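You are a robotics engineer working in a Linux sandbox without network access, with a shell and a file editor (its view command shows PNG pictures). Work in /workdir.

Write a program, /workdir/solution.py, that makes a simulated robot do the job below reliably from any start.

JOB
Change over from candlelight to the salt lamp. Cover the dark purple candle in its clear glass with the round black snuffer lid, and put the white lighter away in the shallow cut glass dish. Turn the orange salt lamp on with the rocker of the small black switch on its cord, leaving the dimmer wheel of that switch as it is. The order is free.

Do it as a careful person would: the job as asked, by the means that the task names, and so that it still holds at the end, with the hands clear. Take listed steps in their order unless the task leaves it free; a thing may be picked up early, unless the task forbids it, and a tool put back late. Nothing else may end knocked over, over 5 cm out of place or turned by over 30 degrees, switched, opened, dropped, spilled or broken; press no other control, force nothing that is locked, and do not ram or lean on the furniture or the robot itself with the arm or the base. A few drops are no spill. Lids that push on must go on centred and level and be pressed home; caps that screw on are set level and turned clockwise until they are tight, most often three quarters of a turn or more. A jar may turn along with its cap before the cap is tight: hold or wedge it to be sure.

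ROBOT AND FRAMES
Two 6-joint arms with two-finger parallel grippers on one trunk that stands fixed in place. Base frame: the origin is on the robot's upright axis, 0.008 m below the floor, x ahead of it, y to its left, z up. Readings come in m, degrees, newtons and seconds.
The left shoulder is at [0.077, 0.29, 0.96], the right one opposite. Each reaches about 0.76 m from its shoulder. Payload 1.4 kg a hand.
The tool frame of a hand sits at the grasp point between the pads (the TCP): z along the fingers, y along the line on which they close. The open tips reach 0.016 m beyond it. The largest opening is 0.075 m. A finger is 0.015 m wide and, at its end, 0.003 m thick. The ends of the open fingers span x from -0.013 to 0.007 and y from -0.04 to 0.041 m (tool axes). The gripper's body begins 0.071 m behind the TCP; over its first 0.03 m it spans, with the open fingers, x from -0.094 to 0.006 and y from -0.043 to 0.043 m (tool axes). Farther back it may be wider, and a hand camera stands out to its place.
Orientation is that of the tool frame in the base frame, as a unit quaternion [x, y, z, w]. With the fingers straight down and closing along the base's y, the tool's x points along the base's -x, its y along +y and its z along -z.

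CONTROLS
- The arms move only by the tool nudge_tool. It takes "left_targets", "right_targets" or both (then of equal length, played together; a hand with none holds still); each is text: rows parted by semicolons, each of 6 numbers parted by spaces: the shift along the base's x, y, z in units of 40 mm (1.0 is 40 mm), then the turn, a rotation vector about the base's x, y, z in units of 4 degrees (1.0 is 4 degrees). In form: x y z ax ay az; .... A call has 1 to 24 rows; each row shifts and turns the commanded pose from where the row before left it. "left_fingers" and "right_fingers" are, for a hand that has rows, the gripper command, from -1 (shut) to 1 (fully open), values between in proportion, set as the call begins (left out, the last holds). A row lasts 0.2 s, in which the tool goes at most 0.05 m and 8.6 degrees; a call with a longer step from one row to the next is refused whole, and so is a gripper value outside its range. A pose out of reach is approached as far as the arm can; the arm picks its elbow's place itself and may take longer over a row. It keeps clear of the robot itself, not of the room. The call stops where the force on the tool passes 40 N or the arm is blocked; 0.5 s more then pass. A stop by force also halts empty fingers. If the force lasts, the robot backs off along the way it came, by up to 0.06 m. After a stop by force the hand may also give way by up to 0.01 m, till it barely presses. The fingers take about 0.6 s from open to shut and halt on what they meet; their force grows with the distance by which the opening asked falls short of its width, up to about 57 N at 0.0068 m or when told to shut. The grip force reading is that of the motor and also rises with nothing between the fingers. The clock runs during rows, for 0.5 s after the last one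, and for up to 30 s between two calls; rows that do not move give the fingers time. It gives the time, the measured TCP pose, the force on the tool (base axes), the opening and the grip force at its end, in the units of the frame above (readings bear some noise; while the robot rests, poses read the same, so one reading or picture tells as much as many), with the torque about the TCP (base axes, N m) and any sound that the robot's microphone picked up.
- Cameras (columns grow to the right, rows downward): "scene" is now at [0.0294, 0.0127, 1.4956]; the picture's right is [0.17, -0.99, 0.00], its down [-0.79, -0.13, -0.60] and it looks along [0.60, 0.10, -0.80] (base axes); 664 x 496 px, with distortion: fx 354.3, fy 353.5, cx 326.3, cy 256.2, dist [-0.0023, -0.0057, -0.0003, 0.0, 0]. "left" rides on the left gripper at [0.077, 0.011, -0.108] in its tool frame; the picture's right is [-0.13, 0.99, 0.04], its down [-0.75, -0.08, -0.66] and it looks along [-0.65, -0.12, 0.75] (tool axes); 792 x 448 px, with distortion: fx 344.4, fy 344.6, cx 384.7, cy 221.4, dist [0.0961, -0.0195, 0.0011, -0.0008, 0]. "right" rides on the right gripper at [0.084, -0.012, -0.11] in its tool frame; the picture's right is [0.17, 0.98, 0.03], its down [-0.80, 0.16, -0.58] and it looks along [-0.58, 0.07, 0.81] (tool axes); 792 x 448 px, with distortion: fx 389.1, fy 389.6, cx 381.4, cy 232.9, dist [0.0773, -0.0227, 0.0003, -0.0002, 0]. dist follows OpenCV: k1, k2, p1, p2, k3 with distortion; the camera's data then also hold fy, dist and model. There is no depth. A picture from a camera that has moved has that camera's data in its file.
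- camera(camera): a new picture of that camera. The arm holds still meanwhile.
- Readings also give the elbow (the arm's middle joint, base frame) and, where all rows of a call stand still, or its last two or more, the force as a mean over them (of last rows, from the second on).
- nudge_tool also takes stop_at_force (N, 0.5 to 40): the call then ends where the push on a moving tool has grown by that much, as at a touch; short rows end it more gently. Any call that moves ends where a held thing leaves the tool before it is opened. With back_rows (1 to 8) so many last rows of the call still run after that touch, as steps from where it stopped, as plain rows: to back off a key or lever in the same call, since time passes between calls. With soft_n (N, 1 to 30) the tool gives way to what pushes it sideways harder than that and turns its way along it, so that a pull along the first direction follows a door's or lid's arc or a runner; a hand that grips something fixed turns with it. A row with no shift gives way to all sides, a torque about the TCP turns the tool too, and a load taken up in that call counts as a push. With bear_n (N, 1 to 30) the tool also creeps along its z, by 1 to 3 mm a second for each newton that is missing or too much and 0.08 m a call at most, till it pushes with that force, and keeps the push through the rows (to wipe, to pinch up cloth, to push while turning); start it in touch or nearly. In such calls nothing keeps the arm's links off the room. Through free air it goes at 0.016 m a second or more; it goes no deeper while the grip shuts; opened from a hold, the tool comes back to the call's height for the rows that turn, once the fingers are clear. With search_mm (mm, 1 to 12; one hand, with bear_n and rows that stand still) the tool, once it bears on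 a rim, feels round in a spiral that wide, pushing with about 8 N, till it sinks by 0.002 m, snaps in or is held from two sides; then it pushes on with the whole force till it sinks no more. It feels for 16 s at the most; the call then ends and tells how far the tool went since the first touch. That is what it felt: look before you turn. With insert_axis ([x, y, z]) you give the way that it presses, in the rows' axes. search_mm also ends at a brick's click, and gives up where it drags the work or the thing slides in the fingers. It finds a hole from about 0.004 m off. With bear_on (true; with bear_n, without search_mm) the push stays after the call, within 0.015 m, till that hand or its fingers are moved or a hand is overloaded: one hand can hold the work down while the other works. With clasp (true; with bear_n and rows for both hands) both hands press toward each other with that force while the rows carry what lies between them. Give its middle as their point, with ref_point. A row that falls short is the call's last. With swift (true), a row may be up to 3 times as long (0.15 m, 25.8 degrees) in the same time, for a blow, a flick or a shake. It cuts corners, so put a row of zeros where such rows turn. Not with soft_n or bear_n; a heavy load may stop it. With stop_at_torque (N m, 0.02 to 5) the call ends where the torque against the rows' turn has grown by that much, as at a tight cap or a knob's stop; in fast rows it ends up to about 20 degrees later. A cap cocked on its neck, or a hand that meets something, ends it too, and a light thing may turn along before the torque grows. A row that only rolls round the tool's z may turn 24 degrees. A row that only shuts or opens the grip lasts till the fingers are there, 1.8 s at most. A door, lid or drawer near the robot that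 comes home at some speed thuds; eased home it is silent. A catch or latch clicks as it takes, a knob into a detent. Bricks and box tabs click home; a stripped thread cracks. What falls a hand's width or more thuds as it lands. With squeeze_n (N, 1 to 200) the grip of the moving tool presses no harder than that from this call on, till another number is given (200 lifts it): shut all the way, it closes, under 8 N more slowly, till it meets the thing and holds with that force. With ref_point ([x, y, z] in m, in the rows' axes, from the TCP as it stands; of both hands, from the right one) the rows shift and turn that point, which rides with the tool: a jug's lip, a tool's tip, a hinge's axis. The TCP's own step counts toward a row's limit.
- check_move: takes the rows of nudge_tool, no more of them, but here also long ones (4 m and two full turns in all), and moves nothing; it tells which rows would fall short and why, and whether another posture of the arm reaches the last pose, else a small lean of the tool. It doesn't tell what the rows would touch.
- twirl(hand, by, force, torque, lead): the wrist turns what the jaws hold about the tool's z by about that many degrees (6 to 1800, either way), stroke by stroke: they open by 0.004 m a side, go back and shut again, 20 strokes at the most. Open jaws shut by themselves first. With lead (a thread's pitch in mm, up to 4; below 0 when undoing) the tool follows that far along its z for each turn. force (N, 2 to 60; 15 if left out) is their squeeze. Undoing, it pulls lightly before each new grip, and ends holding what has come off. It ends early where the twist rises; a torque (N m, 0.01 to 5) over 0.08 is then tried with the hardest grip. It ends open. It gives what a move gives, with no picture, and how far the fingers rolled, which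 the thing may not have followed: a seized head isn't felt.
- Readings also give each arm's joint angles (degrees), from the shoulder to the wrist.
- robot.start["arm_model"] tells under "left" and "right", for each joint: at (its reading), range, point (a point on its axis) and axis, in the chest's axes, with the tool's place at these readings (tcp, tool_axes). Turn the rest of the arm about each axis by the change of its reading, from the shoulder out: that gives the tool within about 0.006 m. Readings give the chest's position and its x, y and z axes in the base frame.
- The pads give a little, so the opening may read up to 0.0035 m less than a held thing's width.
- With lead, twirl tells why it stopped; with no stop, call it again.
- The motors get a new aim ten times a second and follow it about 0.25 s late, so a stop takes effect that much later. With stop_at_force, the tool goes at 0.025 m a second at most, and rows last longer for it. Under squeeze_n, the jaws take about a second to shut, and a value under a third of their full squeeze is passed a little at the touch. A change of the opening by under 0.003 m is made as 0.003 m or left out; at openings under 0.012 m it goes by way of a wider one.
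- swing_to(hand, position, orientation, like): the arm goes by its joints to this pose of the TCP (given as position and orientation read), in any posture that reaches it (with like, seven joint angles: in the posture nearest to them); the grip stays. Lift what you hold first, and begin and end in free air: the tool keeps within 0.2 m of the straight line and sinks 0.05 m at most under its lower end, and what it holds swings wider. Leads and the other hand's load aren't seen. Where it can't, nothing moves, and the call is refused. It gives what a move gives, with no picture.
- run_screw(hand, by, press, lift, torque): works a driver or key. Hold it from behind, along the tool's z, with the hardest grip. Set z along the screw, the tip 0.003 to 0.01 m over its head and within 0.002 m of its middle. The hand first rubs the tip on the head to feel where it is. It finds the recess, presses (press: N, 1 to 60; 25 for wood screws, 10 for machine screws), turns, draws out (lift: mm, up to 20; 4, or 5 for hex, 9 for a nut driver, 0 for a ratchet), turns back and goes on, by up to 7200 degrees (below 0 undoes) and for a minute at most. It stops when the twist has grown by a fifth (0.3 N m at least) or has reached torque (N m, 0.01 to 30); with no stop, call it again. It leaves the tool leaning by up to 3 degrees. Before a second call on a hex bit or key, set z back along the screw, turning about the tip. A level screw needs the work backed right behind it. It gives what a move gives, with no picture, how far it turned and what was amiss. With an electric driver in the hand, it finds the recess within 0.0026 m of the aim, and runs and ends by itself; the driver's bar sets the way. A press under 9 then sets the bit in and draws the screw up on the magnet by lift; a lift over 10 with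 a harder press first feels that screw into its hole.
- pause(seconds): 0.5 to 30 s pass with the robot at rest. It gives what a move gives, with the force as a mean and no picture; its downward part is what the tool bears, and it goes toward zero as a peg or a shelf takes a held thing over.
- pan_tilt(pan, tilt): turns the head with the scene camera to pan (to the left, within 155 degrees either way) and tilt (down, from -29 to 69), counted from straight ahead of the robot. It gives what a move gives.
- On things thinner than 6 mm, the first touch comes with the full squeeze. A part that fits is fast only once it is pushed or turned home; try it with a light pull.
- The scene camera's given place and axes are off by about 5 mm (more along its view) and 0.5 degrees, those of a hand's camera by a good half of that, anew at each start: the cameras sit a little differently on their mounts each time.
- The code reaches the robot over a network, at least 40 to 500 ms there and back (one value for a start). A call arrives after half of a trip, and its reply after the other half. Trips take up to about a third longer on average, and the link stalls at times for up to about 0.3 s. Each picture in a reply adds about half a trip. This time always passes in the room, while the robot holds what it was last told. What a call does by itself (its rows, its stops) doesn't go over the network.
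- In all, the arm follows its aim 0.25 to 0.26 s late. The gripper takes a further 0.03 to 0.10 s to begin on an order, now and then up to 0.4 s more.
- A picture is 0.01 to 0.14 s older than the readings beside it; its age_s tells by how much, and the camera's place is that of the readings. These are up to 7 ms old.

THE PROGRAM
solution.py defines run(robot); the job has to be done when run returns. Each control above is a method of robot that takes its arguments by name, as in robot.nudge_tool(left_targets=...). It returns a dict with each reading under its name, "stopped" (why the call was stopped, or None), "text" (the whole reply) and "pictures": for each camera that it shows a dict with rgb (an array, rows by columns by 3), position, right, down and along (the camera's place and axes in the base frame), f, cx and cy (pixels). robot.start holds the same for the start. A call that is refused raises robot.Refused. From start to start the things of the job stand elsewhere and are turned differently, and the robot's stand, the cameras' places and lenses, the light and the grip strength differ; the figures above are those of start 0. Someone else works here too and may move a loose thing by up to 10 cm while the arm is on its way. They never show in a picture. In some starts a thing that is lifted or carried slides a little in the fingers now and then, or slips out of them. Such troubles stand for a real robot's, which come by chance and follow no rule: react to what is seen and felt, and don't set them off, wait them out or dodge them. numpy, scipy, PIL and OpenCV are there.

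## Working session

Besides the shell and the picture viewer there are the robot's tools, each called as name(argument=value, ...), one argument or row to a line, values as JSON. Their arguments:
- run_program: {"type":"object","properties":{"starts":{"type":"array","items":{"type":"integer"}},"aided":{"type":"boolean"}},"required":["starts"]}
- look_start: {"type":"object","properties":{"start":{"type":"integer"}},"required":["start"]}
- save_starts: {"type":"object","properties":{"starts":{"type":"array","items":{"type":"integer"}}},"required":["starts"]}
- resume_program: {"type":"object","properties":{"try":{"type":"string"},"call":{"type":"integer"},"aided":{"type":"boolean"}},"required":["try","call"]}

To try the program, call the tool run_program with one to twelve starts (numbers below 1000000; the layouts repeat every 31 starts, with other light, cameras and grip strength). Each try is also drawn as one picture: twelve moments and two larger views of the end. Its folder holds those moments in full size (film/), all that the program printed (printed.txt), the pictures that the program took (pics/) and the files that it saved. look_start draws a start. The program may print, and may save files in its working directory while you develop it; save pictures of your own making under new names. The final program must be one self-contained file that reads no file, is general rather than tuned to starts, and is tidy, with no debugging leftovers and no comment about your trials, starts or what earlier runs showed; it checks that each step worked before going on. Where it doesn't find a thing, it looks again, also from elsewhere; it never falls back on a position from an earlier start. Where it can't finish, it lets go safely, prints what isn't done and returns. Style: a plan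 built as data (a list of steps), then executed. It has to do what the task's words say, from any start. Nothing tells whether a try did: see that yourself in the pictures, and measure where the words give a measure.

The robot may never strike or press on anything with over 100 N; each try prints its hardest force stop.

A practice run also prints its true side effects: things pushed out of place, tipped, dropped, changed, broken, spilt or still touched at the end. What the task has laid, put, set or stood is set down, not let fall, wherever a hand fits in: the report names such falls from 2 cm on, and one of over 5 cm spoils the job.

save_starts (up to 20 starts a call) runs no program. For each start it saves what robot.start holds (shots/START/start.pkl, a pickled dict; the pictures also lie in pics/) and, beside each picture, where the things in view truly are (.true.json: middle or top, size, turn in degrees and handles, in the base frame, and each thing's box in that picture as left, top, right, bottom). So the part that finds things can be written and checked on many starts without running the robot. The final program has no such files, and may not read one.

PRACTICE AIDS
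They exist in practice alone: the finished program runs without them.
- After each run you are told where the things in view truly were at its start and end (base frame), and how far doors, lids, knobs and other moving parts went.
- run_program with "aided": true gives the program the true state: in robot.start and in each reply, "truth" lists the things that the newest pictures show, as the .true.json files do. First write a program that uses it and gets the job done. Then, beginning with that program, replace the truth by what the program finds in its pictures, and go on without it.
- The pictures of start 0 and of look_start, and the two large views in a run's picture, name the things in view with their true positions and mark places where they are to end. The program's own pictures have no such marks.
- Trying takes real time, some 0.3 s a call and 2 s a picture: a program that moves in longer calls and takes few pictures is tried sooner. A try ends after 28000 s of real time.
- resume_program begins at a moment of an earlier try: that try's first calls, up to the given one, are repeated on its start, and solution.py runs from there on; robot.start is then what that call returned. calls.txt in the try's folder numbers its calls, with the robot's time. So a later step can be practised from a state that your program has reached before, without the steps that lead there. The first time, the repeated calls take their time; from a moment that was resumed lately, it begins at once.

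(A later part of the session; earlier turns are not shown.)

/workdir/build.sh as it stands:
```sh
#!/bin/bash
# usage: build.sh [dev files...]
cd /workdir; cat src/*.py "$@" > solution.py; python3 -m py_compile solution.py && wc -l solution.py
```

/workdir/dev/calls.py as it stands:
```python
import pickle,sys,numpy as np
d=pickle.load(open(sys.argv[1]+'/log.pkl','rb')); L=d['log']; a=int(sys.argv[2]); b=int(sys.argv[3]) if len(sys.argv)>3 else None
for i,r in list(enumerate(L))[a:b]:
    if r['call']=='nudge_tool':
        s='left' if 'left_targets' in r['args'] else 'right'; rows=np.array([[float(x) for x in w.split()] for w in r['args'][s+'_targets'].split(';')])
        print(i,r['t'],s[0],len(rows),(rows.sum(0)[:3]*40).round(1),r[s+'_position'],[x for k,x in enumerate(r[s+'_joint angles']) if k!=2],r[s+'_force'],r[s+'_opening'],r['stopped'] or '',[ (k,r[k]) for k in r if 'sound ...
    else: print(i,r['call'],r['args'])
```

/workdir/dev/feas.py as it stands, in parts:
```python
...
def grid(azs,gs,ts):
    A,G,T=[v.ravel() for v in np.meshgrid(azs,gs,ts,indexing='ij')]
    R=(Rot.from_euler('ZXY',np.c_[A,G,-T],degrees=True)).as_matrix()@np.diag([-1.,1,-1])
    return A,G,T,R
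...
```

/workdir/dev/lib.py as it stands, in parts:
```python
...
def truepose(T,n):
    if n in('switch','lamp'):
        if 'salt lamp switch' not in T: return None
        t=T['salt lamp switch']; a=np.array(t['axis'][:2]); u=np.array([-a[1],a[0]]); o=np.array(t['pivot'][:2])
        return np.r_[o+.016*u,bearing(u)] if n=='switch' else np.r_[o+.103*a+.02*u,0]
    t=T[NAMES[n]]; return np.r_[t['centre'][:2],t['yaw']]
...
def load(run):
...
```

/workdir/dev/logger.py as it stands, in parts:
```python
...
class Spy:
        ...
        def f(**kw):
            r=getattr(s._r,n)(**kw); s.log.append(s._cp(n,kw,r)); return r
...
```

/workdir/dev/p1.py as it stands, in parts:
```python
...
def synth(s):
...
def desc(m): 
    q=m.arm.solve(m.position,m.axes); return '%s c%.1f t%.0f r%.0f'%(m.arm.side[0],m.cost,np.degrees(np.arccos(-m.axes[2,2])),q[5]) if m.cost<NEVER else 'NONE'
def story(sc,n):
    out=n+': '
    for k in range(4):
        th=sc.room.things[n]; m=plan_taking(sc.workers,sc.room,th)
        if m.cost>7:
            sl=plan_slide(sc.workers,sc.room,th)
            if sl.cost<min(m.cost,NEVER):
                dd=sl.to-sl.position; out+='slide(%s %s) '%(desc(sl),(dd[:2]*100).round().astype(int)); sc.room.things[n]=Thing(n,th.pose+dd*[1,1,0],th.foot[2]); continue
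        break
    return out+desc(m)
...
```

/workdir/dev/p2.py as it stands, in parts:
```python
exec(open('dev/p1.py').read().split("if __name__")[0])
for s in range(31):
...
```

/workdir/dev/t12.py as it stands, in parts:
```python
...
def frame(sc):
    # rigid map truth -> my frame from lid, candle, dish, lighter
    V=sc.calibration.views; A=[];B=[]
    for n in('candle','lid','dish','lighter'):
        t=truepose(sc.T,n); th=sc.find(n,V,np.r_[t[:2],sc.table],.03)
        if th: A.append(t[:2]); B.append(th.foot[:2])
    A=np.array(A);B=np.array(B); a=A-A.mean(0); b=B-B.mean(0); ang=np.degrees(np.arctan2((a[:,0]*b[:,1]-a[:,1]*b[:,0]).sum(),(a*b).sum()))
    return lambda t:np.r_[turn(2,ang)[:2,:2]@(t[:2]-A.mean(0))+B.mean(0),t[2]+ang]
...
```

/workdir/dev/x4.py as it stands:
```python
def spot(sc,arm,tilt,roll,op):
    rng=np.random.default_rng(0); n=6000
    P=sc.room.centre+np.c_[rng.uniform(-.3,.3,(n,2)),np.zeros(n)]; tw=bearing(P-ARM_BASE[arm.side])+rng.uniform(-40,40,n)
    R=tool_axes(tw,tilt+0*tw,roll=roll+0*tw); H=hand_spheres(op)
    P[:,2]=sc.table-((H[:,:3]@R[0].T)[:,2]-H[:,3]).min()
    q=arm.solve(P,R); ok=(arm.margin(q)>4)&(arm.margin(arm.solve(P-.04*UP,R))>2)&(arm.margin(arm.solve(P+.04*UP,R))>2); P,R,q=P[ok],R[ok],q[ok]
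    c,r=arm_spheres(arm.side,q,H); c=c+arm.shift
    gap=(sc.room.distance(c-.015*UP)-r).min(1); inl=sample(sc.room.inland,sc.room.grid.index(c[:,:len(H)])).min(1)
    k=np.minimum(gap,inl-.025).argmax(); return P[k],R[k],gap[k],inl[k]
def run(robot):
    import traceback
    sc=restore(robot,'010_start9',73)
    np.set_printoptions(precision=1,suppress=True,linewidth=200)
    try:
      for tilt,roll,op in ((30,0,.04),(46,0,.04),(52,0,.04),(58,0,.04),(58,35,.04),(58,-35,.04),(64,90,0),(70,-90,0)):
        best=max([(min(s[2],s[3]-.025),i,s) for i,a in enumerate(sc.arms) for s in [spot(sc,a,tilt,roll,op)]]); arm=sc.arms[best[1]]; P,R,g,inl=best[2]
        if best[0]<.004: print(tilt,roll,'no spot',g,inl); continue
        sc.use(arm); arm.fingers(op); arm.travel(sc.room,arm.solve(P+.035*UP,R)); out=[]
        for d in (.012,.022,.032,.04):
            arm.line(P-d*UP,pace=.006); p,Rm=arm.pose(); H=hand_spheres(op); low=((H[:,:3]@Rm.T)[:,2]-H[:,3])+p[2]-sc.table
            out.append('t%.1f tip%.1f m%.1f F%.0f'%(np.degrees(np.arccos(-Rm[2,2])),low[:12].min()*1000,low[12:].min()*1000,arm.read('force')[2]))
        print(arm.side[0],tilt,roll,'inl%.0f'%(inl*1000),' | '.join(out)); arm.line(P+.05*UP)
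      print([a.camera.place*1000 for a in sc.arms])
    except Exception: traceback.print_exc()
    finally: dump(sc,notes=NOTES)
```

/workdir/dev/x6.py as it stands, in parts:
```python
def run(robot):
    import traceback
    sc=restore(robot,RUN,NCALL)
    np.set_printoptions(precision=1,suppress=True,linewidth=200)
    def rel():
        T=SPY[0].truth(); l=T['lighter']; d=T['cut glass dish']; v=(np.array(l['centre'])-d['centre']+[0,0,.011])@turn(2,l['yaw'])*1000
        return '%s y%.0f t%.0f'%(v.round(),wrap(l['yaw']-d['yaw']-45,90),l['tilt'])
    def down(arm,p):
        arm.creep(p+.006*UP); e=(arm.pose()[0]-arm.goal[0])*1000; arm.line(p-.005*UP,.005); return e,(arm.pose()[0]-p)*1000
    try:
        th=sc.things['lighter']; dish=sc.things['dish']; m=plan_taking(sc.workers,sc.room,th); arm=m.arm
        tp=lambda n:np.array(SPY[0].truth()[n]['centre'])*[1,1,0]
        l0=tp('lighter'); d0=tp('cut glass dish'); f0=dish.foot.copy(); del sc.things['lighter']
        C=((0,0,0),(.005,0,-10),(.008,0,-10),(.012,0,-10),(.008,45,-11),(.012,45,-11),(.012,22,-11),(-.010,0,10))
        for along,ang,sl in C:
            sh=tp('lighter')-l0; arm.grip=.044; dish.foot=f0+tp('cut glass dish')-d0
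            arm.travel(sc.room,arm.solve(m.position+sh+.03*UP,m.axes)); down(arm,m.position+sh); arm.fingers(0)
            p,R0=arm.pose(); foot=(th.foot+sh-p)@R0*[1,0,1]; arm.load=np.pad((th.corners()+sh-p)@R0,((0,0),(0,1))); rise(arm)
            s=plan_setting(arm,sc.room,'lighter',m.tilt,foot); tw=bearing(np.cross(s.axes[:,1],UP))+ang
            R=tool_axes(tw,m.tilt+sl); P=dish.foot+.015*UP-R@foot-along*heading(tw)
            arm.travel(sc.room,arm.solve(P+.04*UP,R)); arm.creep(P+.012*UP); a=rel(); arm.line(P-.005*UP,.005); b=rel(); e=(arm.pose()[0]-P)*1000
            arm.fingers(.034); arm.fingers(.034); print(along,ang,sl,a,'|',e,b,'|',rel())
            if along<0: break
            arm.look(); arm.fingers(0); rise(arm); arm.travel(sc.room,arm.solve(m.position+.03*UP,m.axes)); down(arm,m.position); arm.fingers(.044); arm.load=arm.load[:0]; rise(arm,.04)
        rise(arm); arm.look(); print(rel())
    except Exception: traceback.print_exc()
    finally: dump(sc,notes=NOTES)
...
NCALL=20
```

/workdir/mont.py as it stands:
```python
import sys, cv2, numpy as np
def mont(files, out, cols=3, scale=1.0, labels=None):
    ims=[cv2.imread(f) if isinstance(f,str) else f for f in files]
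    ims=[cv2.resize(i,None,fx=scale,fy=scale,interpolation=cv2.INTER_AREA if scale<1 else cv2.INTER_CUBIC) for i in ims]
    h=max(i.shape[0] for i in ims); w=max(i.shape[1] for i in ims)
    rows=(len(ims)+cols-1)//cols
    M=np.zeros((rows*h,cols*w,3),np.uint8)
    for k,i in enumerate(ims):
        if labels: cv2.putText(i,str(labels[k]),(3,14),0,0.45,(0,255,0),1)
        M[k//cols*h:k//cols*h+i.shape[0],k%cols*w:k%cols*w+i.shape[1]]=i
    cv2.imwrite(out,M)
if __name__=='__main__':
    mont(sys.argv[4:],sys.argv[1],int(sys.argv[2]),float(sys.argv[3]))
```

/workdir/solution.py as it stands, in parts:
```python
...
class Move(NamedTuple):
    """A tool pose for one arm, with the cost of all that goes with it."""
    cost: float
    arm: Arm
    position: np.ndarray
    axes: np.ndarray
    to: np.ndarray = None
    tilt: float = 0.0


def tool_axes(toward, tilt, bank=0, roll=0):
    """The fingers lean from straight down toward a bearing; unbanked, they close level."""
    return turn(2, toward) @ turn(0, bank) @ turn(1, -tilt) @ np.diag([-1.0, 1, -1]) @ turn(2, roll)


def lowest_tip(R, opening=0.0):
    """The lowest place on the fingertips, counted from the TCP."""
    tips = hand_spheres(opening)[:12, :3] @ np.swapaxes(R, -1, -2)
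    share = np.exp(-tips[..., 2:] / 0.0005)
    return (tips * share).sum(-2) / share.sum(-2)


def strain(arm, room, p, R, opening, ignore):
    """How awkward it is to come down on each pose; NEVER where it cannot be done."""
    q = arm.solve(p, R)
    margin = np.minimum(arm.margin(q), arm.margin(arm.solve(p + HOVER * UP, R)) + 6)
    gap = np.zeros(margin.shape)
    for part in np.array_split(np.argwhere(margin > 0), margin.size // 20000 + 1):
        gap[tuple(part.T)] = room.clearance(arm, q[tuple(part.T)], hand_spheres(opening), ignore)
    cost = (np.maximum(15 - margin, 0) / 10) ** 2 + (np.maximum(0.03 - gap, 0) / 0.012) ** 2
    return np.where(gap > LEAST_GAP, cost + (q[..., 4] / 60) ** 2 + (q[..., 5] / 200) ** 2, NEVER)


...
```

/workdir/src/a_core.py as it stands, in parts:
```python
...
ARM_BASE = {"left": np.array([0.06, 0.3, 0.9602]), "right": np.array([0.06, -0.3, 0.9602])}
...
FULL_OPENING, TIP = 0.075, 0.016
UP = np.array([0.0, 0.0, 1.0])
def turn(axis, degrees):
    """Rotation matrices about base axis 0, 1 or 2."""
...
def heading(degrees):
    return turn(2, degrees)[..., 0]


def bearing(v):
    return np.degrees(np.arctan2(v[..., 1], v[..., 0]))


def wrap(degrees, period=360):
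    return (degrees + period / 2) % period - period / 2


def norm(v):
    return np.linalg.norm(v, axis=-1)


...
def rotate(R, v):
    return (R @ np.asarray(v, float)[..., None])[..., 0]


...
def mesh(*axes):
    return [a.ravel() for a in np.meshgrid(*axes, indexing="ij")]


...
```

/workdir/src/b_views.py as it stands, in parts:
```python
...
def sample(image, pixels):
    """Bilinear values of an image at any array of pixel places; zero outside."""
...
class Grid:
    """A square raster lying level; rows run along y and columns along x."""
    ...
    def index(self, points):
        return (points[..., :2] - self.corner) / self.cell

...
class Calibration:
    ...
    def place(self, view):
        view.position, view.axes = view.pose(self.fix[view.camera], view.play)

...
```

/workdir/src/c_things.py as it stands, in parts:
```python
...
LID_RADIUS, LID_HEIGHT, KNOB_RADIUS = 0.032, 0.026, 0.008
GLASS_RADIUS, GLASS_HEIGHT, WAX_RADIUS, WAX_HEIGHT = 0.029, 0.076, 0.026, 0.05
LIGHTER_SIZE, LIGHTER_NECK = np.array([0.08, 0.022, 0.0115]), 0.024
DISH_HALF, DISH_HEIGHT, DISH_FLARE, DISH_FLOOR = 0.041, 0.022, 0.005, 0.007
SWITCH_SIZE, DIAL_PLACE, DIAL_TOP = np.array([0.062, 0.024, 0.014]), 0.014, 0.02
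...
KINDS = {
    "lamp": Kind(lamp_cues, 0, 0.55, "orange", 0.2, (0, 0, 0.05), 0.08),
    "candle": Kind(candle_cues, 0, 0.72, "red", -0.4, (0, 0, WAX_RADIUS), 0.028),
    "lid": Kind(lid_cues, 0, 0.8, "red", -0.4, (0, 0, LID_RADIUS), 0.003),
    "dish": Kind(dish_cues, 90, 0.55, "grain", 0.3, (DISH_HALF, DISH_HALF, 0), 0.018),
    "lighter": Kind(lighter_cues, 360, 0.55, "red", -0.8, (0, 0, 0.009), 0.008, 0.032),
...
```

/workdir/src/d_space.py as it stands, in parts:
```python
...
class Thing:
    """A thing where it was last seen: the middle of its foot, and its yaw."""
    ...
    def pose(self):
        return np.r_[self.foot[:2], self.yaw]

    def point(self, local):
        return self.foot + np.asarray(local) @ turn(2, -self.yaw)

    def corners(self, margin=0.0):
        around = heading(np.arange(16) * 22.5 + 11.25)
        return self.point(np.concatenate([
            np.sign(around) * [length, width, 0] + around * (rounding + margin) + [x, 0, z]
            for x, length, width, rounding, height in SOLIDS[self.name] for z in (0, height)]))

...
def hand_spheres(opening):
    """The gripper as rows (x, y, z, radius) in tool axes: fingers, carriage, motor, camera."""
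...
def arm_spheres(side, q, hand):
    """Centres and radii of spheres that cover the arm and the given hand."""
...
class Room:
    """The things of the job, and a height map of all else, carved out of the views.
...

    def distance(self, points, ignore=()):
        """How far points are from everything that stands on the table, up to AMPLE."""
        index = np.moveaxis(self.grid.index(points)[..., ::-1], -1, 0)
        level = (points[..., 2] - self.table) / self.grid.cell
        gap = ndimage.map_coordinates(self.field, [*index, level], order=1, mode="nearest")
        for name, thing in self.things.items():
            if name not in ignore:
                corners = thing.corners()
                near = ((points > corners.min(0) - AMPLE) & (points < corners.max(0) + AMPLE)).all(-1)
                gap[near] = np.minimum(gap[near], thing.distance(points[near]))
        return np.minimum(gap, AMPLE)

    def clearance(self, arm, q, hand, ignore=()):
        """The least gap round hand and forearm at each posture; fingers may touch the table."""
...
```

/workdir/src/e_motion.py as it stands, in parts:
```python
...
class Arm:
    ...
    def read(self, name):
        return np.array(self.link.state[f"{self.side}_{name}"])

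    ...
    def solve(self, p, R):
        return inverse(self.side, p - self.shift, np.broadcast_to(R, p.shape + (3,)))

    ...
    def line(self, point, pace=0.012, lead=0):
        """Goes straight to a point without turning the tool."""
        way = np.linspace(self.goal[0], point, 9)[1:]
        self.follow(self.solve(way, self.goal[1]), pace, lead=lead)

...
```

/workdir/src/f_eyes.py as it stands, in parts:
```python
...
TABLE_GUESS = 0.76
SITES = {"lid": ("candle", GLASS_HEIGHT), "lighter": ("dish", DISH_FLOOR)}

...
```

```bash
cd /workdir && cat > src/g_plans.py <<'E'
# ---------------------------------------------------------------------------
# Choosing how to take, set down, slide and press.
# ---------------------------------------------------------------------------

PAD = np.array([-0.002, 0, 0.009])
HOVER, LEAST_GAP, NEVER = 0.05, 0.007, 1e4
TILTS = np.r_[np.arange(-30, 20, 7), np.arange(24, 53, 4)]
HELD_WIDTH = {"lid": 2 * KNOB_RADIUS, "lighter": LIGHTER_SIZE[1]}
TIP_HEIGHT = {"lid": 0.008, "lighter": 0.0}
RELEASE = 0.012
# The lighter is longer than the dish's floor: one end goes down inside, the other lies on the rim.
LEAN_OFFSET = 0.014


class Move(NamedTuple):
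    """A tool pose for one arm, with the cost of all that goes with it."""
    cost: float
    arm: Arm
    position: np.ndarray
    axes: np.ndarray
    opening: float = 0.0
    shift: np.ndarray = None


class Grips(NamedTuple):
    """Many tool poses in a thing's own frame."""
    cost: np.ndarray
    position: np.ndarray
    axes: np.ndarray
    opening: np.ndarray
    askew: np.ndarray

    def only(self, chosen):
        return Grips(*(field[chosen] for field in self))

    def placed(self, poses, z):
        """The tool poses, were the thing at each of these poses."""
        frames = turn(2, poses[:, 2])[:, None]
        feet = np.c_[poses[:, :2], np.full(len(poses), z)]
        return feet[:, None] + rotate(frames, self.position), frames @ self.axes


def tool_axes(toward, tilt, bank=0, roll=0):
    """The fingers lean from straight down toward a bearing; unbanked, they close level."""
    return turn(2, toward) @ turn(0, bank) @ turn(1, -tilt) @ np.diag([-1.0, 1, -1]) @ turn(2, roll)


def lowest_tip(R, opening=0.0):
    """The lowest place on the fingertips, counted from the TCP."""
    tips = hand_spheres(opening)[:12, :3] @ np.swapaxes(R, -1, -2)
    share = np.exp(-tips[..., 2:] / 0.0005)
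    return (tips * share).sum(-2) / share.sum(-2)


def strain(arm, room, p, R, opening, ignore):
    """How awkward it is to come down on each pose; NEVER where it cannot be done."""
    q = arm.solve(p, R)
    margin = np.minimum(arm.margin(q), arm.margin(arm.solve(p + HOVER * UP, R)) + 6)
    gap = np.zeros(margin.shape)
    for width in np.unique(opening):
        reached = np.argwhere((margin > 0) & (opening == width))
        for part in np.array_split(reached, len(reached) // 5000 + 1):
            gap[tuple(part.T)] = room.clearance(arm, q[tuple(part.T)], hand_spheres(width), ignore)
    cost = (np.maximum(15 - margin, 0) / 10) ** 2 + (np.maximum(0.03 - gap, 0) / 0.012) ** 2
    return np.where(gap > LEAST_GAP, cost + (q[..., 4] / 60) ** 2 + (q[..., 5] / 200) ** 2, NEVER)


def cheapest(moves):
    return min(moves, key=lambda move: move.cost, default=Move(NEVER, None, None, None))


def plan_setting(arm, room, name, place, axes):
    """The best way to set a thing on its site, with the tool's pose given in the thing's frame."""
    site = room.things[SITES[name]]
    if name == "lid":
        yaw, pitch, bank = mesh(np.arange(0, 360, 6), [0, -5, 5], [0])
        feet = site.foot + np.outer(GLASS_HEIGHT + 0.0003 * abs(pitch), UP)
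        cost, ignore = 0.8 * abs(pitch), (name,)
    else:
        yaw, end, slant, bank = mesh(site.yaw + np.arange(0, 360, 9), [1, -1], [LEAN, 0], [0, -10, 10])
        feet = site.foot + LEAN_HEIGHT * UP + LEAN_OFFSET * end[:, None] * heading(yaw)
        cost = abs(wrap(yaw - site.yaw - 45, 90)) / 20 + (LEAN - slant) / 10 + abs(bank) / 6
        pitch, ignore = -end * slant, (name, site.name)
    frames = turn(2, yaw) @ turn(1, pitch) @ turn(0, bank)
    p, R, opening = feet + frames @ place, frames @ axes, HELD_WIDTH[name] + RELEASE
    cost = cost + strain(arm, room, p, R, opening, ignore)
    return Move(cost.min(), arm, p[cost.argmin()], R[cost.argmin()], opening)


def pinches(name, tilts, places, askews=(0,), banks=(0,), towards=None):
    """Grips at places along a thing; fingers that come askew turn it as they close."""
    if name == "lid":
        places = askews = banks = [0]
    if towards is None:
        towards = np.arange(0, 360, 8 if name == "lid" else 180)
    tilt, along, toward, askew, bank = mesh(tilts, places, towards, askews, banks)
    R = tool_axes(toward + askew, tilt, bank)
    p = np.outer(along, [1, 0, 0]) - R @ PAD
    opening = np.minimum(HELD_WIDTH[name] + 0.022 + 0.0007 * abs(askew), FULL_OPENING)
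    p[:, 2] = TIP_HEIGHT[name] - lowest_tip(R, HELD_WIDTH[name])[:, 2]
    return Grips((tilt / 40) ** 2 + abs(bank) / 5, p, R, opening, askew)


def carrying_grips(arm, room, name, slack):
    """The grips with which the arm can also set the thing on its site."""
    sets = []
    for tilt, reach in zip(*mesh(TILTS, [0] if name == "lid" else [0, -0.009, 0.009])):
        hold = pinches(name, [tilt], [reach], towards=[0])
        cost = plan_setting(arm, room, name, hold.position[0], hold.axes[0]).cost + abs(reach) / 0.009
        for along, towards in [(0, None)] if name == "lid" else [(reach, [0]), (-reach, [180])]:
            grips = pinches(name, [tilt], [along], slack, slack, towards)
            sets.append(grips._replace(cost=grips.cost + cost + abs(grips.askew) / 8))
    grips = Grips(*map(np.concatenate, zip(*sets)))
    return grips.only(grips.cost < grips.cost.min() + 12)


def grip_costs(arm, room, thing, grips, poses):
    p, R = grips.placed(poses, thing.foot[2])
    ignore = (thing.name, "dish") if thing.name == "lighter" and room.is_raised(thing) else (thing.name,)
    return grips.cost + strain(arm, room, p, R, grips.opening, ignore), p, R


def plan_taking(arms, room, thing):
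    moves = []
    for arm in arms:
        grips = carrying_grips(arm, room, thing.name, (0, -10, 10))
        (cost,), (p,), (R,) = grip_costs(arm, room, thing, grips, thing.pose[None])
        best = cost.argmin()
        moves.append(Move(cost[best], arm, p[best], R[best], grips.opening[best]))
    return cheapest(moves)


def pokes(arm, point, swings, tilts, rolls):
    """Tool axes for touching a point with shut fingers, and their tilts."""
    swing, tilt, roll = mesh(swings, tilts, rolls)
    return tool_axes(bearing(point - ARM_BASE[arm.side]) + swing, tilt, roll=roll), tilt


def plan_press(arms, room, point):
    moves = []
    for arm in arms:
        R, tilt = pokes(arm, point, np.arange(-60, 61, 10), np.arange(0, 61, 2), np.arange(-110, 111, 10))
        p = point - lowest_tip(R)
        cost = (tilt / 30) ** 2 + strain(arm, room, p - 0.004 * UP, R, 0, ("switch",))
        fingers = p[:, None] + hand_spheres(0)[:, :3] @ np.swapaxes(R, 1, 2)
        from_dial = norm(fingers - room.things["switch"].point([DIAL_PLACE, 0, DIAL_TOP])).min(1)
        cost += (np.maximum(0.03 - from_dial, 0) / 0.008) ** 2
        moves.append(Move(cost.min(), arm, p[cost.argmin()], R[cost.argmin()]))
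    return cheapest(moves)


def drags(arm, room, thing):
    """Ways to pinch a thing and draw it over the table, each with the poses that it passes."""
    grips = pinches(thing.name, TILTS, [0, -0.012, -0.022, -0.032, 0.01, 0.02],
                    np.arange(-45, 46, 15), [0, -10, 10])
    (cost,), (p,), (R,) = grip_costs(arm, room, thing, grips, thing.pose[None])
    cost += (grips.askew / 30) ** 2 + (norm((p + R @ PAD - thing.foot)[:, :2]) / 0.025) ** 2
    for askew in np.unique(grips.askew[cost < NEVER]):
        k = np.where(grips.askew == askew, cost, NEVER).argmin()
        pad, angles = p[k] + R[k] @ PAD, np.linspace(0, askew, 4)
        turning = np.c_[(pad + turn(2, angles) @ (thing.foot - pad))[:, :2], thing.yaw + angles]
        for way, length in zip(*mesh(np.arange(0, 360, 15), [0.01, 0.03, 0.055, 0.08, 0.11, 0.15])):
            shift = length * heading(way)
            yield (Move(cost[k], arm, p[k], R[k], grips.opening[k], shift),
                   np.r_[turning, turning[-1] + np.linspace(0, shift, 9)[1:]])


def pushed(thing, contact, shift):
    """The poses that a thing passes when a finger pushes it at one place."""
    poses, step = [thing.pose], shift / 11
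    for _ in range(11):
        lever = turn(2, poses[-1][2]) @ contact
        angle = np.cross(lever, step)[2] / (0.033 ** 2 + lever @ lever)
        poses.append(poses[-1] + step - angle * np.cross(UP, lever) + np.degrees(angle) * UP)
    return np.array(poses)


def hooks(arm, room, thing):
    """Ways to set shut fingers behind the lighter's side and pull, with the poses that it passes."""
    R, tilt = pokes(arm, thing.foot, np.arange(-40, 41, 10), [10, 25, 38, 46, 50, 53, 56, 58, 60],
                    np.arange(-100, 101, 10))
    fingers = hand_spheres(0)[:24, :3]
    fingers = np.linspace(fingers[:-6], fingers[6:], 8).reshape(-1, 3) @ np.swapaxes(R, 1, 2)
    tip = lowest_tip(R)
    low = fingers[..., 2] < tip[:, 2:] + 0.006
    for along, side in zip(*mesh([0, -0.013, 0.013, -0.026, 0.022], [1, -1])):
        contact, inward = np.array([along, side * LIGHTER_SIZE[1] / 2, 0]), thing.yaw - 90 * side
        front = fingers[np.arange(len(R)), np.where(low, fingers @ heading(inward), -1).argmax(1)]
        p = thing.point(contact) - 0.004 * heading(inward) - np.c_[front[:, :2], tip[:, 2]]
        cost = 3 + (tilt / 50) ** 2 + strain(arm, room, p + 0.003 * UP, R, 0, (thing.name,))
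        k = cost.argmin()
        for way, length in zip(*mesh(inward + np.arange(-30, 31, 15), [0.02, 0.035, 0.05, 0.065])):
            poses = pushed(thing, contact, length * heading(way))
            if cost[k] < NEVER and abs(way - poses[-1, 2] + 90 * side) < 40:
                yield Move(cost[k], arm, p[k], R[k], 0, (length + 0.003) * heading(way)), poses


def room_for(room, thing, poses):
    """The gap to other things and to the table's edge, were the thing at each pose."""
    rim = Thing(thing.name, np.zeros(3), 0).corners() * [1, 1, 0]
    rim = np.unique(np.linspace(rim, np.roll(rim, 1, 0), 5).reshape(-1, 3).round(3), axis=0)
    rim = rim[::len(rim) // 30 + 1]
    points = (poses * [1, 1, 0] + (room.table + 0.004) * UP)[..., None, :] + rim @ turn(2, -poses[..., 2])
    return np.minimum(room.distance(points, (thing.name,)), room.from_edge(points) - 0.004).min(-1)


def plan_slide(arms, room, thing):
    """The pull over the table that best brings a thing to where it can be taken."""
    ways = [way for arm in arms for kind in ((drags, hooks) if thing.name == "lighter" else (drags,))
            for way in kind(arm, room, thing)]
    if not ways:
        return cheapest([])
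    moves, tracks = [move for move, _ in ways], np.array([track for _, track in ways])
    cost = np.array([0.5 * move.cost + 10 * norm(move.shift) + 1 for move in moves])
    gaps = room_for(room, thing, tracks)
    cost[gaps.min(1) < min(0.007, gaps[0, 0] - 0.002)] = NEVER
    for arm in arms:
        own = [k for k in np.flatnonzero(cost < NEVER) if moves[k].arm is arm]
        if own:
            _, _, p, R, opening, shift = map(np.array, zip(*(moves[k] for k in own)))
            passed = p + np.linspace(0, shift, 6)[1:]
            worst = strain(arm, room, passed + 0.003 * UP, R, np.minimum(opening, 0.034), (thing.name,)).max(0)
            cost[own] += np.where(worst < NEVER, 0.3 * worst, NEVER)
    open_ways = np.flatnonzero(cost < NEVER)
    ends = tracks[open_ways, -1]
    # Where it still could not be taken, it should at least have come nearer and be freer.
    far = np.min([norm(ends[:, :2] - ARM_BASE[arm.side][:2]) for arm in arms], 0)
    after = [20 + 100 * np.maximum(far - 0.55, 0) - 30 * gaps[open_ways, -1]]
    for arm in arms:
        after.append(grip_costs(arm, room, thing, carrying_grips(arm, room, thing.name, (0,)), ends)[0].min(1))
    cost[open_ways] += np.min(after, 0)
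    return moves[cost.argmin()]._replace(cost=cost.min())


E
python3 - <<'E'
s=open('src/d_space.py').read()
s=s.replace('''    def distance(self, points, ignore=()):
        """How far points are from everything''','''    def from_edge(self, points):
        return sample(self.inland, self.grid.index(points))

    def is_raised(self, thing):
        return thing.foot[2] > self.table + 0.003

    def distance(self, points, ignore=()):
        """How far points are from everything''')
open('src/d_space.py','w').write(s)
s=open('src/f_eyes.py').read()
s=s.replace('''SITES = {"lid": ("candle", GLASS_HEIGHT), "lighter": ("dish", DISH_FLOOR)}''','''SITES = {"lid": "candle", "lighter": "dish"}
LEAN, LEAN_HEIGHT = 10, 0.018''')
open('src/f_eyes.py','w').write(s)
s=open('dev/p1.py').read()
a=s.index('def story'); 
s=s[:a]+'''TR={}
for _n in('drags','hooks'):
    def _w(f):
        def g(*a):
            for m,t in f(*a): TR[id(m.shift)]=t; yield m,t
        return g
    globals()[_n]=_w(globals()[_n])
def story(sc,n):
    out=n+': '
    for k in range(4):
        th=sc.room.things[n]; m=plan_taking(sc.workers,sc.room,th)
        if m.cost>8:
            sl=plan_slide(sc.workers,sc.room,th)
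            if sl.cost<min(m.cost-1,NEVER):
                end=TR[id(sl.shift)][-1]; out+='%s(%s %s y%.0f) '%('drag' if sl.opening else 'HOOK',desc(sl),(sl.shift[:2]*100).round().astype(int),end[2]-th.yaw); sc.room.things[n]=Thing(n,end,th.foot[2]); continue
        break
    c=sc.room.things[SITES[n]]; sc.room.things[n]=Thing(n,c.pose,c.foot[2]+(GLASS_HEIGHT if n=='lid' else .02))
    return out+desc(m)
def press(sc): return 'sw: '+desc(plan_press(sc.workers,sc.room,sc.room.things['switch'].point([-.022,0,.016])))
if __name__=='__main__':
  order=sys.argv[1].split(',')
  for s in (map(int,sys.argv[2:]) if sys.argv[2:] else range(31)):
    sc=synth(s); t=time.time()
    print(s,' | '.join(press(sc) if n=='sw' else story(sc,n) for n in order),'%.0fs'%(time.time()-t),flush=True)
'''
open('dev/p1.py','w').write(s)
E
export OMP_NUM_THREADS=1; python3 dev/p1.py lighter,sw,lid > /tmp/o2.txt 2>&1 & python3 dev/p1.py lid,lighter,sw 2>&1; wait
```

```text
0 lid: l c4.2 t36 r-18 | lighter: HOOK(r c38.3 t60 r-110 [-7 -1] y-52) NONE | sw: r c4.2 t56 r74 2s
1 lid: r c3.5 t2 r54 | lighter: drag(r c11.8 t16 r4 [1 3] y45) r c4.5 t26 r5 | sw: r c2.1 t32 r56 1s
2 lid: r c4.6 t44 r1 | lighter: drag(l c7.0 t40 r17 [1 3] y30) l c2.8 t44 r18 | sw: r c3.6 t52 r-46 1s
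3 lid: r c4.0 t32 r3 | lighter: drag(l c13.4 t52 r20 [-1  1] y0) l c8.4 t52 r20 | sw: r c2.5 t46 r-36 2s
4 lid: r c3.9 t28 r2 | lighter: NONE | sw: r c2.6 t46 r-45 1s
5 lid: l c3.9 t28 r-1 | lighter: drag(l c8.8 t49 r27 [-6  6] y0) l c2.5 t44 r26 | sw: r c3.0 t48 r95 1s
6 lid: r c5.3 t48 r-1 | lighter: drag(r c26.3 t36 r41 [-1  0] y15) drag(r c25.2 t21 r59 [-1  0] y-15) drag(r c24.0 t21 r59 [-1  0] y0) drag(r c23.1 t16 r58 [-1  0] y0) NONE | sw: r c3.6 t52 r65 5s
7 lid: l c3.7 t19 r-23 | lighter: l c0.3 t12 r-40 | sw: l c3.4 t46 r-67 0s
8 lid: drag(l c8.8 t24 r26 [ 0 -1] y0) r c7.1 t52 r-11 | lighter: l c3.7 t40 r8 | sw: r c7.0 t60 r-54 0s
9 lid: r c4.2 t36 r-10 | lighter: drag(l c9.5 t53 r-17 [-15   0] y15) l c1.3 t36 r-19 | sw: r c2.7 t48 r-36 1s
10 lid: r c3.4 t2 r-0 | lighter: r c0.6 t24 r-28 | sw: r c1.6 t34 r45 0s
11 lid: l c3.6 t12 r32 | lighter: l c1.1 t32 r-57 | sw: r c1.2 t28 r96 0s
12 lid: r c3.8 t24 r-36 | lighter: r c5.1 t48 r-13 | sw: r c2.8 t46 r64 0s
13 lid: r c5.5 t48 r-1 | lighter: r c3.3 t40 r-19 | sw: r c1.9 t38 r75 0s
14 lid: l c4.7 t32 r-69 | lighter: drag(l c10.2 t53 r22 [-1  3] y45) l c2.5 t48 r28 | sw: r c2.6 t46 r75 2s
15 lid: r c3.7 t24 r-3 | lighter: NONE | sw: r c1.6 t30 r66 1s
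16 lid: drag(l c10.0 t19 r-13 [-2 -3] y0) r c8.2 t44 r-18 | lighter: HOOK(l c8.8 t50 r65 [-7  1] y-11) r c4.1 t48 r-23 | sw: r c2.9 t50 r-36 2s
17 lid: l c4.2 t36 r-0 | lighter: NONE | sw: r c2.3 t42 r96 1s
18 lid: r c3.9 t28 r-1 | lighter: NONE | sw: r c3.0 t48 r-36 1s
19 lid: r c3.4 t2 r-0 | lighter: r c4.7 t16 r-43 | sw: r c1.4 t30 r76 0s
20 lid: r c3.4 t2 r-6 | lighter: drag(r c4.0 t32 r4 [0 6] y-45) r c0.3 t19 r11 | sw: r c2.8 t36 r75 2s
21 lid: r c3.7 t24 r1 | lighter: HOOK(r c30.0 t50 r-13 [-4  1] y28) drag(l c7.7 t48 r18 [-3  1] y15) l c3.5 t44 r18 | sw: r c2.5 t46 r-36 3s
22 lid: r c4.9 t48 r-9 | lighter: NONE | sw: r c2.8 t46 r65 1s
23 lid: r c4.0 t32 r-1 | lighter: NONE | sw: r c2.4 t42 r65 1s
24 lid: r c4.4 t40 r-9 | lighter: NONE | sw: r c4.0 t54 r-45 1s
25 lid: r c4.2 t36 r-1 | lighter: HOOK(r c38.1 t56 r42 [0 2] y-12) HOOK(l c39.4 t50 r-53 [-1  2] y-17) HOOK(l c40.8 t50 r-41 [2 2] y6) NONE | sw: r c5.6 t60 r74 3s
26 lid: r c4.0 t32 r-1 | lighter: NONE | sw: r c2.9 t50 r-36 1s
27 lid: l c3.5 t5 r3 | lighter: l c1.9 t16 r-99 | sw: l c3.6 t48 r-66 0s
28 lid: r c4.6 t44 r-3 | lighter: drag(r c7.6 t48 r-20 [-5 -3] y0) r c3.5 t44 r-22 | sw: r c2.4 t42 r75 1s
29 lid: l c3.5 t12 r-1 | lighter: l c5.9 t30 r107 | sw: l c3.5 t48 r-76 0s
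30 lid: NONE | lighter: NONE | sw: r c3.9 t56 r74 1s
```

```bash
cd /workdir && grep -E '^(0|1|4|6|15|17|18|21|22|23|24|25|26|30) ' /tmp/o2.txt | cut -c1-210; cat > dev/p3.py <<'E'
exec(open('dev/p1.py').read().split("if __name__")[0])
def draw(sc,label='',moves=()):
    room=sc.room; g=Grid([.62,.02] if len(sc.workers)>1 else room.centre,.3,.002); H=sample(room.heights,np.round(room.grid.index(g.xy)))
    im=np.full(g.xy.shape[:2]+(3,),255,np.uint8); im[room.from_edge(g.xy)<=0]=200; m=(H>0)&(H<.5); im[m]=cv2.applyColorMap((np.minimum(H,.22)/.22*255).astype(np.uint8),cv2.COLORMAP_JET)[m]; im[H>.5]=90
    for t in room.things.values(): cv2.fillConvexPoly(im,cv2.convexHull(g.index(t.corners()).astype(np.int32)),dict(lamp=(0,140,255),candle=(120,0,120),lid=(0,0,0),dish=(200,200,120),lighter=(0,0,255),switch=(60,60,60))[t.name])
    for b in ARM_BASE.values():
        for r in(.7,): cv2.circle(im,g.index(b).astype(int).tolist(),int(r/.002),(0,150,0))
        cv2.line(im,g.index(b).astype(int).tolist(),g.index(room.things['lighter'].foot).astype(int).tolist(),(0,150,0))
    for m in moves:
        c,r=arm_spheres(m.arm.side,m.arm.solve(m.position,m.axes),hand_spheres(m.opening))
        for a,b in zip(c,r): cv2.circle(im,g.index(a).astype(int).tolist(),int(b/.002),(255,0,0))
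    im=np.ascontiguousarray(im.transpose(1,0,2)[::-1,::-1]); cv2.putText(im,label,(3,290),0,.6,(0,0,0)); return im
if __name__=='__main__':
    ims=[draw(synth(int(s)),s) for s in sys.argv[1:]]
    cv2.imwrite('tmp.png',np.vstack([np.hstack(ims[i:i+4]) for i in range(0,len(ims),4)]))
E
python3 dev/p3.py 0 4 6 15 17 18 22 23 24 25 26 30
```

```text
0 lighter: NONE | sw: r c4.2 t56 r74 | lid: l c4.2 t36 r-18 1s
1 lighter: drag(r c8.1 t21 r2 [0 1] y45) r c2.8 t24 r3 | sw: r c1.9 t36 r56 | lid: r c3.5 t2 r54 1s
4 lighter: HOOK(r c38.6 t38 r-84 [ 2 -1] y-11) HOOK(r c37.9 t50 r-75 [-2  1] y17) NONE | sw: r c2.6 t46 r-45 | lid: r c3.9 t28 r2 3s
6 lighter: drag(r c10.6 t36 r41 [ 2 -2] y15) r c7.9 t40 r39 | sw: r c3.6 t52 r65 | lid: r c5.3 t48 r-1 1s
15 lighter: NONE | sw: r c1.6 t32 r66 | lid: r c3.7 t24 r-3 1s
17 lighter: NONE | sw: r c2.3 t42 r96 | lid: l c4.2 t36 r-0 1s
18 lighter: HOOK(r c40.4 t46 r-83 [ 1 -2] y-13) r c9.0 t53 r-24 | sw: r c3.0 t48 r-36 | lid: r c3.9 t28 r-1 2s
21 lighter: HOOK(r c29.3 t38 r-77 [-4  0] y25) drag(l c8.4 t49 r25 [-2  2] y15) l c3.0 t44 r21 | sw: r c2.5 t46 r-36 | lid: r c3.7 t24 r1 3s
22 lighter: NONE | sw: r c2.8 t46 r65 | lid: r c4.9 t48 r-9 1s
23 lighter: HOOK(l c37.3 t46 r-102 [-2  1] y13) HOOK(l c34.2 t38 r-103 [-4  0] y24) HOOK(r c32.7 t38 r74 [1 2] y10) HOOK(l c8.1 t46 r-52 [1 4] y10) NONE | sw: r c2.4 t42 r65 | lid: r c4.0 t32 r-1 5s
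24 lighter: NONE | sw: r c4.0 t54 r-45 | lid: r c4.4 t40 r-9 1s
25 lighter: HOOK(r c37.5 t50 r40 [-1  2] y-17) HOOK(r c37.9 t56 r32 [0 2] y-3) HOOK(l c39.7 t53 r-32 [1 2] y6) NONE | sw: r c5.6 t60 r74 | lid: r c4.2 t36 r-1 3s
26 lighter: NONE | sw: r c2.9 t50 r-36 | lid: r c4.0 t32 r-1 1s
30 lighter: NONE | sw: r c3.9 t56 r74 | lid: NONE 1s
```

View /workdir/tmp.png

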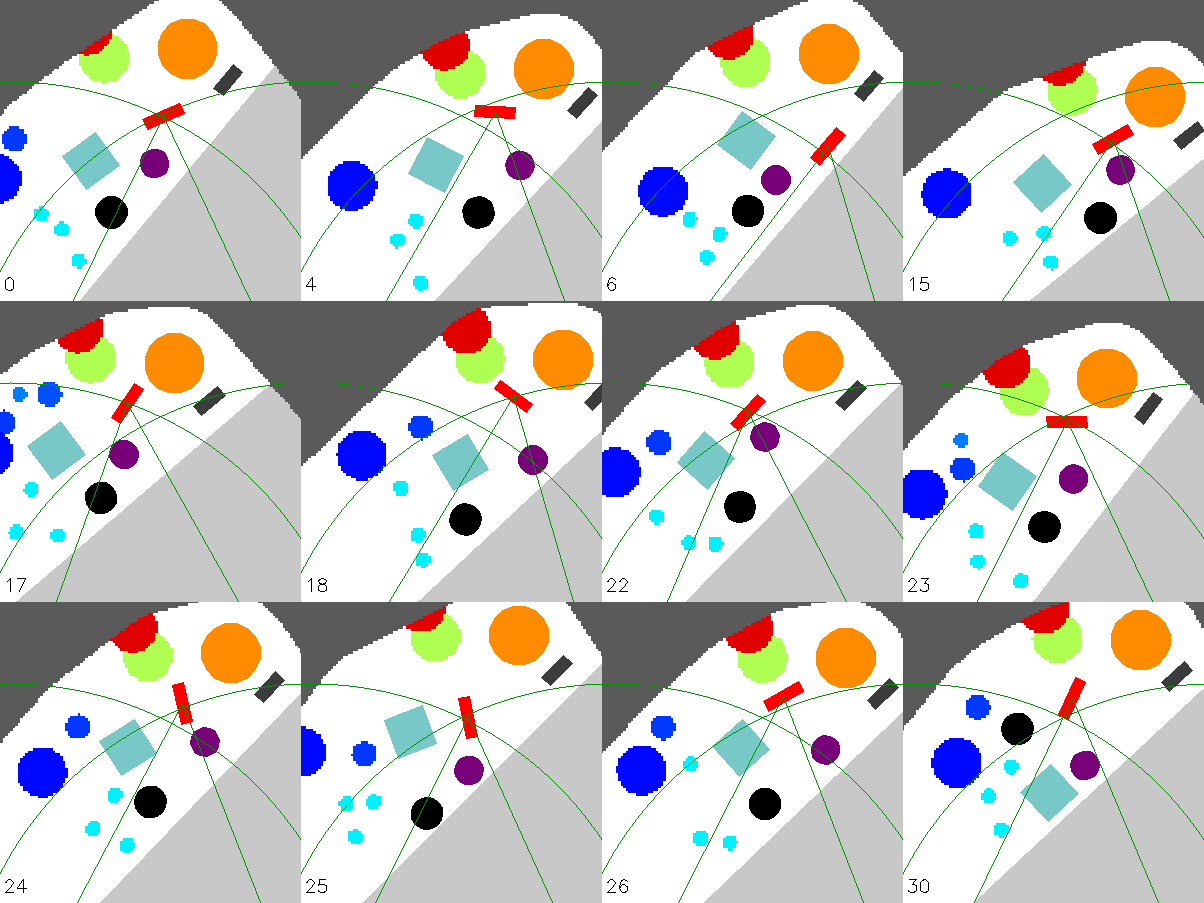

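```bash
cd /workdir && python3 - <<'E'
s=open('dev/x4.py').read()
s=s.replace("c[:,:len(H)])","c[:,np.flatnonzero((H[:,2]>-.1)|(H[:,0]>.07)*(abs(roll)<70))])").replace("n=6000","n=20000").replace("inl-.025","inl-.015").replace("s[3]-.025","s[3]-.015")
s=s.replace("((30,0,.04),(46,0,.04),(52,0,.04),(58,0,.04),(58,35,.04),(58,-35,.04),(64,90,0),(70,-90,0))","CASES").replace("'010_start9',73","RUN,NCALL")
s=s.replace("for d in (.012,.022,.032,.04):","for d in (.02,.03):")
s+="CASES=((45,90,0),(64,90,0),(72,90,0),(64,-90,0),(72,-90,0),(70,60,0),(70,-60,0),(66,35,0),(64,110,0),(64,-110,0),(60,0,0))\n"
open('dev/x4.py','w').write(s)
E
cat > /tmp/a.py <<'E'
exec(open('dev/lib.py').read()); exec(open('dev/x4.py').read())
for run in sorted(glob.glob('runs/00[89]_*')):
    sc=load(run); sc.things.update({n:Thing(n,truepose(sc.T,n),sc.table) for n in KINDS}); sc.room=Room(sc.things,sc.table,sc.calibration.views); o=[]
    for c in ((64,90,0),(72,-90,0),(70,60,0),(60,0,0)):
        b=[]
        for a in sc.workers:
            try: s=spot(sc,a,*c); b.append(min(s[2],s[3]-.015))
            except ValueError: b.append(-1)
        o.append(round(max(b)*1000))
    print(run,o,len(sc.log)-1)
E
python3 /tmp/a.py
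```

```text
runs/008_start27 [0, -1, 2, 12] 20
runs/008_start9 [27, 43, 21, 17] 35
runs/009_start20 [9, 1, 5, 18] 20
runs/009_start24 [35, 43, 5, 22] 36
runs/009_start30 [34, 32, 0, 13] 36
runs/009_start46 [18, 36, 8, 11] 36
runs/009_start50 [6, 9, 4, 21] 20
runs/009_start60 [0, 0, 4, 11] 20
runs/009_start79 [16, 27, 1, 13] 37
```

```bash
cd /workdir && echo "RUN,NCALL='010_start9',73" >> dev/x4.py && ./build.sh dev/logger.py dev/resume.py dev/x4.py
```

```text
1624 solution.py
```

resume_program(
  try="010_start9",
  call=73,
  aided=true,
)

```text
start 9: the program ran to its end; ended at 175 s after 4 calls; force stops 1, the hardest at 40 N; side effects: none; picture: runs/018_start9/film.png
truly, at the start (base frame, m): candle snuffer lid middle [0.508, 0.026, 0.768], turned -89.0 degrees; glass candle middle [0.633, -0.107, 0.793], turned -11.0 degrees; lighter middle [0.708, -0.031, 0.761], turned 152.0 degrees; cut glass dish middle [0.612, 0.099, 0.766], turned -149.0 degrees; salt lamp switch middle [0.738, -0.208, 0.77], turned to -12.0 degrees (shut -12.0, open 12.0); lipstick cap middle [0.424, 0.12, 0.805], turned -169.0 degrees; lipstick cap middle [0.46, 0.09, 0.805], turned -149.0 degrees; lipstick middle [0.424, 0.12, 0.788], turned -169.0 degrees; lipstick middle [0.46, 0.09, 0.788], turned -149.0 degrees; lipstick cap middle [0.518, 0.192, 0.805], turned 180.0 degrees; lipstick middle [0.518, 0.192, 0.788], turned 180.0 degrees; palette lid middle [0.598, 0.238, 0.766], turned to -0.0 degrees (shut 0.0, open 135.0); eyeshadow palette middle [0.598, 0.238, 0.759], turned -82.0 degrees; eyeshadow pot lid middle [0.661, 0.187, 0.775], turned -137.0 degrees; eyeshadow pot middle [0.661, 0.187, 0.766], turned -137.0 degrees; lighter button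 middle [0.678, -0.008, 0.761], slid to -0.0 (shut 0.0, open 0.004)
truly, at the end (base frame, m): candle snuffer lid middle [0.637, -0.106, 0.844], turned -110.0 degrees; glass candle middle [0.633, -0.107, 0.793], turned -11.0 degrees; lighter middle [0.708, -0.031, 0.761], turned 152.0 degrees; cut glass dish middle [0.612, 0.099, 0.766], turned -149.0 degrees; lipstick middle [0.518, 0.192, 0.788], turned 180.0 degrees; lipstick cap middle [0.518, 0.192, 0.805], turned 180.0 degrees; lipstick middle [0.424, 0.12, 0.788], turned -169.0 degrees; lipstick cap middle [0.424, 0.12, 0.805], turned -169.0 degrees; palette lid middle [0.598, 0.238, 0.766], turned to -0.0 degrees (shut 0.0, open 135.0); eyeshadow palette middle [0.598, 0.238, 0.759], turned -82.0 degrees; lipstick middle [0.46, 0.09, 0.788], turned -149.0 degrees; lipstick cap middle [0.46, 0.09, 0.805], turned -149.0 degrees; eyeshadow pot lid middle [0.661, 0.187, 0.775], turned -137.0 degrees; eyeshadow pot middle [0.661, 0.187, 0.766], turned -137.0 degrees; swatch card middle [0.654, 0.333, 0.756], turned -131.0 degrees; nail polish bottle middle [0.719, 0.183, 0.773], turned -149.0 degrees
truly, parts that move: salt lamp switch turns from -12 (shut) to 12 (open) degrees: -12 at the start, -12 to -12 on the way, -12 at the end; palette lid turns from 0 (shut) to 135 (open) degrees: -0 at the start, -0 to -0 on the way, -0 at the end; lighter button slides from 0 (shut) to 4 (open) mm: -0 at the start, -0 to -0 on the way, -0 at the end
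Traceback (most recent call last):
  File "solution.py", line 1617, in run
    arm.line(P-d*UP,pace=.006); p,Rm=arm.pose(); H=hand_spheres(op); low=((H[:,:3]@Rm.T)[:,2]-H[:,3])+p[2]-sc.table
    ~~~~~~~~^^^^^^^^^^^^^^^^^^
  File "solution.py", line 965, in line
    self.follow(self.solve(way, self.goal[1]), pace, lead=lead)
    ~~~~~~~~~~~^^^^^^^^^^^^^^^^^^^^^^^^^^^^^^^^^^^^^^^^^^^^^^^^
  File "solution.py", line 1556, in g
    t=_tm.process_time(); r=f(*a,**k)
                            ~^^^^^^^^
  File "solution.py", line 948, in follow
    return self.play(np.r_[rows, np.zeros((rest, 6))])
           ~~~~~~~~~^^^^^^^^^^^^^^^^^^^^^^^^^^^^^^^^^^
  File "solution.py", line 959, in play
    raise Setback(f"the {self.side} arm was stopped: {reply['stopped']}")
<run_path>.Setback: the left arm was stopped: stopped in row 10 (left hand): the force on the tool passed its limit at 40 N (the readings are from after the stop); the commanded pose is now the measured one
```

```bash
cd /workdir && python3 dev/calls.py runs/018_start9 73; python3 dev/story.py runs/018_start9 74; python3 - <<'E'
import pickle
d=pickle.load(open('runs/018_start9/log.pkl','rb')); print(d['log'][-1]['args']['left_targets'][:200], d['log'][-1]['text'][:420])
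E
```

```text
73 camera {'camera': 'left'}
74 164.0 l 1 [0. 0. 0.] [0.6863, -0.0195, 0.8444] [28.0, 70.8, 42.5, 13.5, 107.3, 65.2] [-2.2, 2.2, 0.7] 0.0  
75 169.7 l 24 [-197.5  226.9   77.5] [0.4889, 0.2042, 0.9153] [13.9, 7.5, 126.3, 2.6, 78.5, -84.5] [4.7, -1.3, -0.1] 0.0  
76 172.1 l 8 [ -11.5    3.8 -115.4] [0.4788, 0.2079, 0.8101] [11.4, 24.5, 140.7, -28.3, 73.4, -110.4] [-0.7, -1.0, 3.3] 0.0  
77 175.2 l 10 [  0.6   1.  -55. ] [0.4823, 0.2069, 0.7724] [10.9, 35.9, 141.5, -43.3, 72.3, -110.6] [-0.7, -0.3, 1.3] 0.0 stopped in row 10 (left hand): the force on the tool passed its limit at 40 N (the readings are from after the stop); the commanded pose is now the measured one 
76 l [0.4666 0.2132 0.8043] [1.6 -2.8 6.1] [0 0 0 0 0 0] F [-0.7 -1 3.3] 0.0   
77   stopped in row 10 (left hand): the force on the tool passed its limit at 40 N (the readings are from after the stop); the commanded pose is now the measured one
0.0055 0.0214 -0.1360 0.0001 0.0004 0.0296; 0.0021 0.0056 -0.1373 0.0001 0.0004 0.0079; 0.0008 -0.0002 -0.1377 0.0001 0.0004 0.0000; 0.0008 -0.0002 -0.1377 0.0001 0.0004 0.0000; 0.0008 -0.0002 -0.1377 t: 175.2
left_position: [0.4823, 0.2069, 0.7724]
left_orientation: [0.824, 0.392, 0.202, 0.356]
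left_force: [-0.7, -0.3, 1.3]
left_ft_torque: [-0.03, -0.1, -0.04]
left_opening: 0.0
left_gripper_force: 0.1
left_joint angles: [10.9, 35.9, 0.0, 141.5, -43.3, 72.3, -110.6]
left_elbow: [0.2321, 0.2671, 1.174]
right_position: [0.2728, -0.3476, 1.0264]
right_orientation: [0.11, 0.99, -0.007, 0.084]
right_force: [0.0, 0.6, 0
```

```bash
cd /workdir && sed -i 's/ok=(arm.margin(q)>4)/ok=(norm((P-ARM_BASE[arm.side])[:,:2])>.58)\&(arm.margin(q)>4)/; s/for d in (.02,.03)/for d in (.016,.026)/' dev/x4.py && ./build.sh dev/logger.py dev/resume.py dev/x4.py
```

```text
1624 solution.py
```

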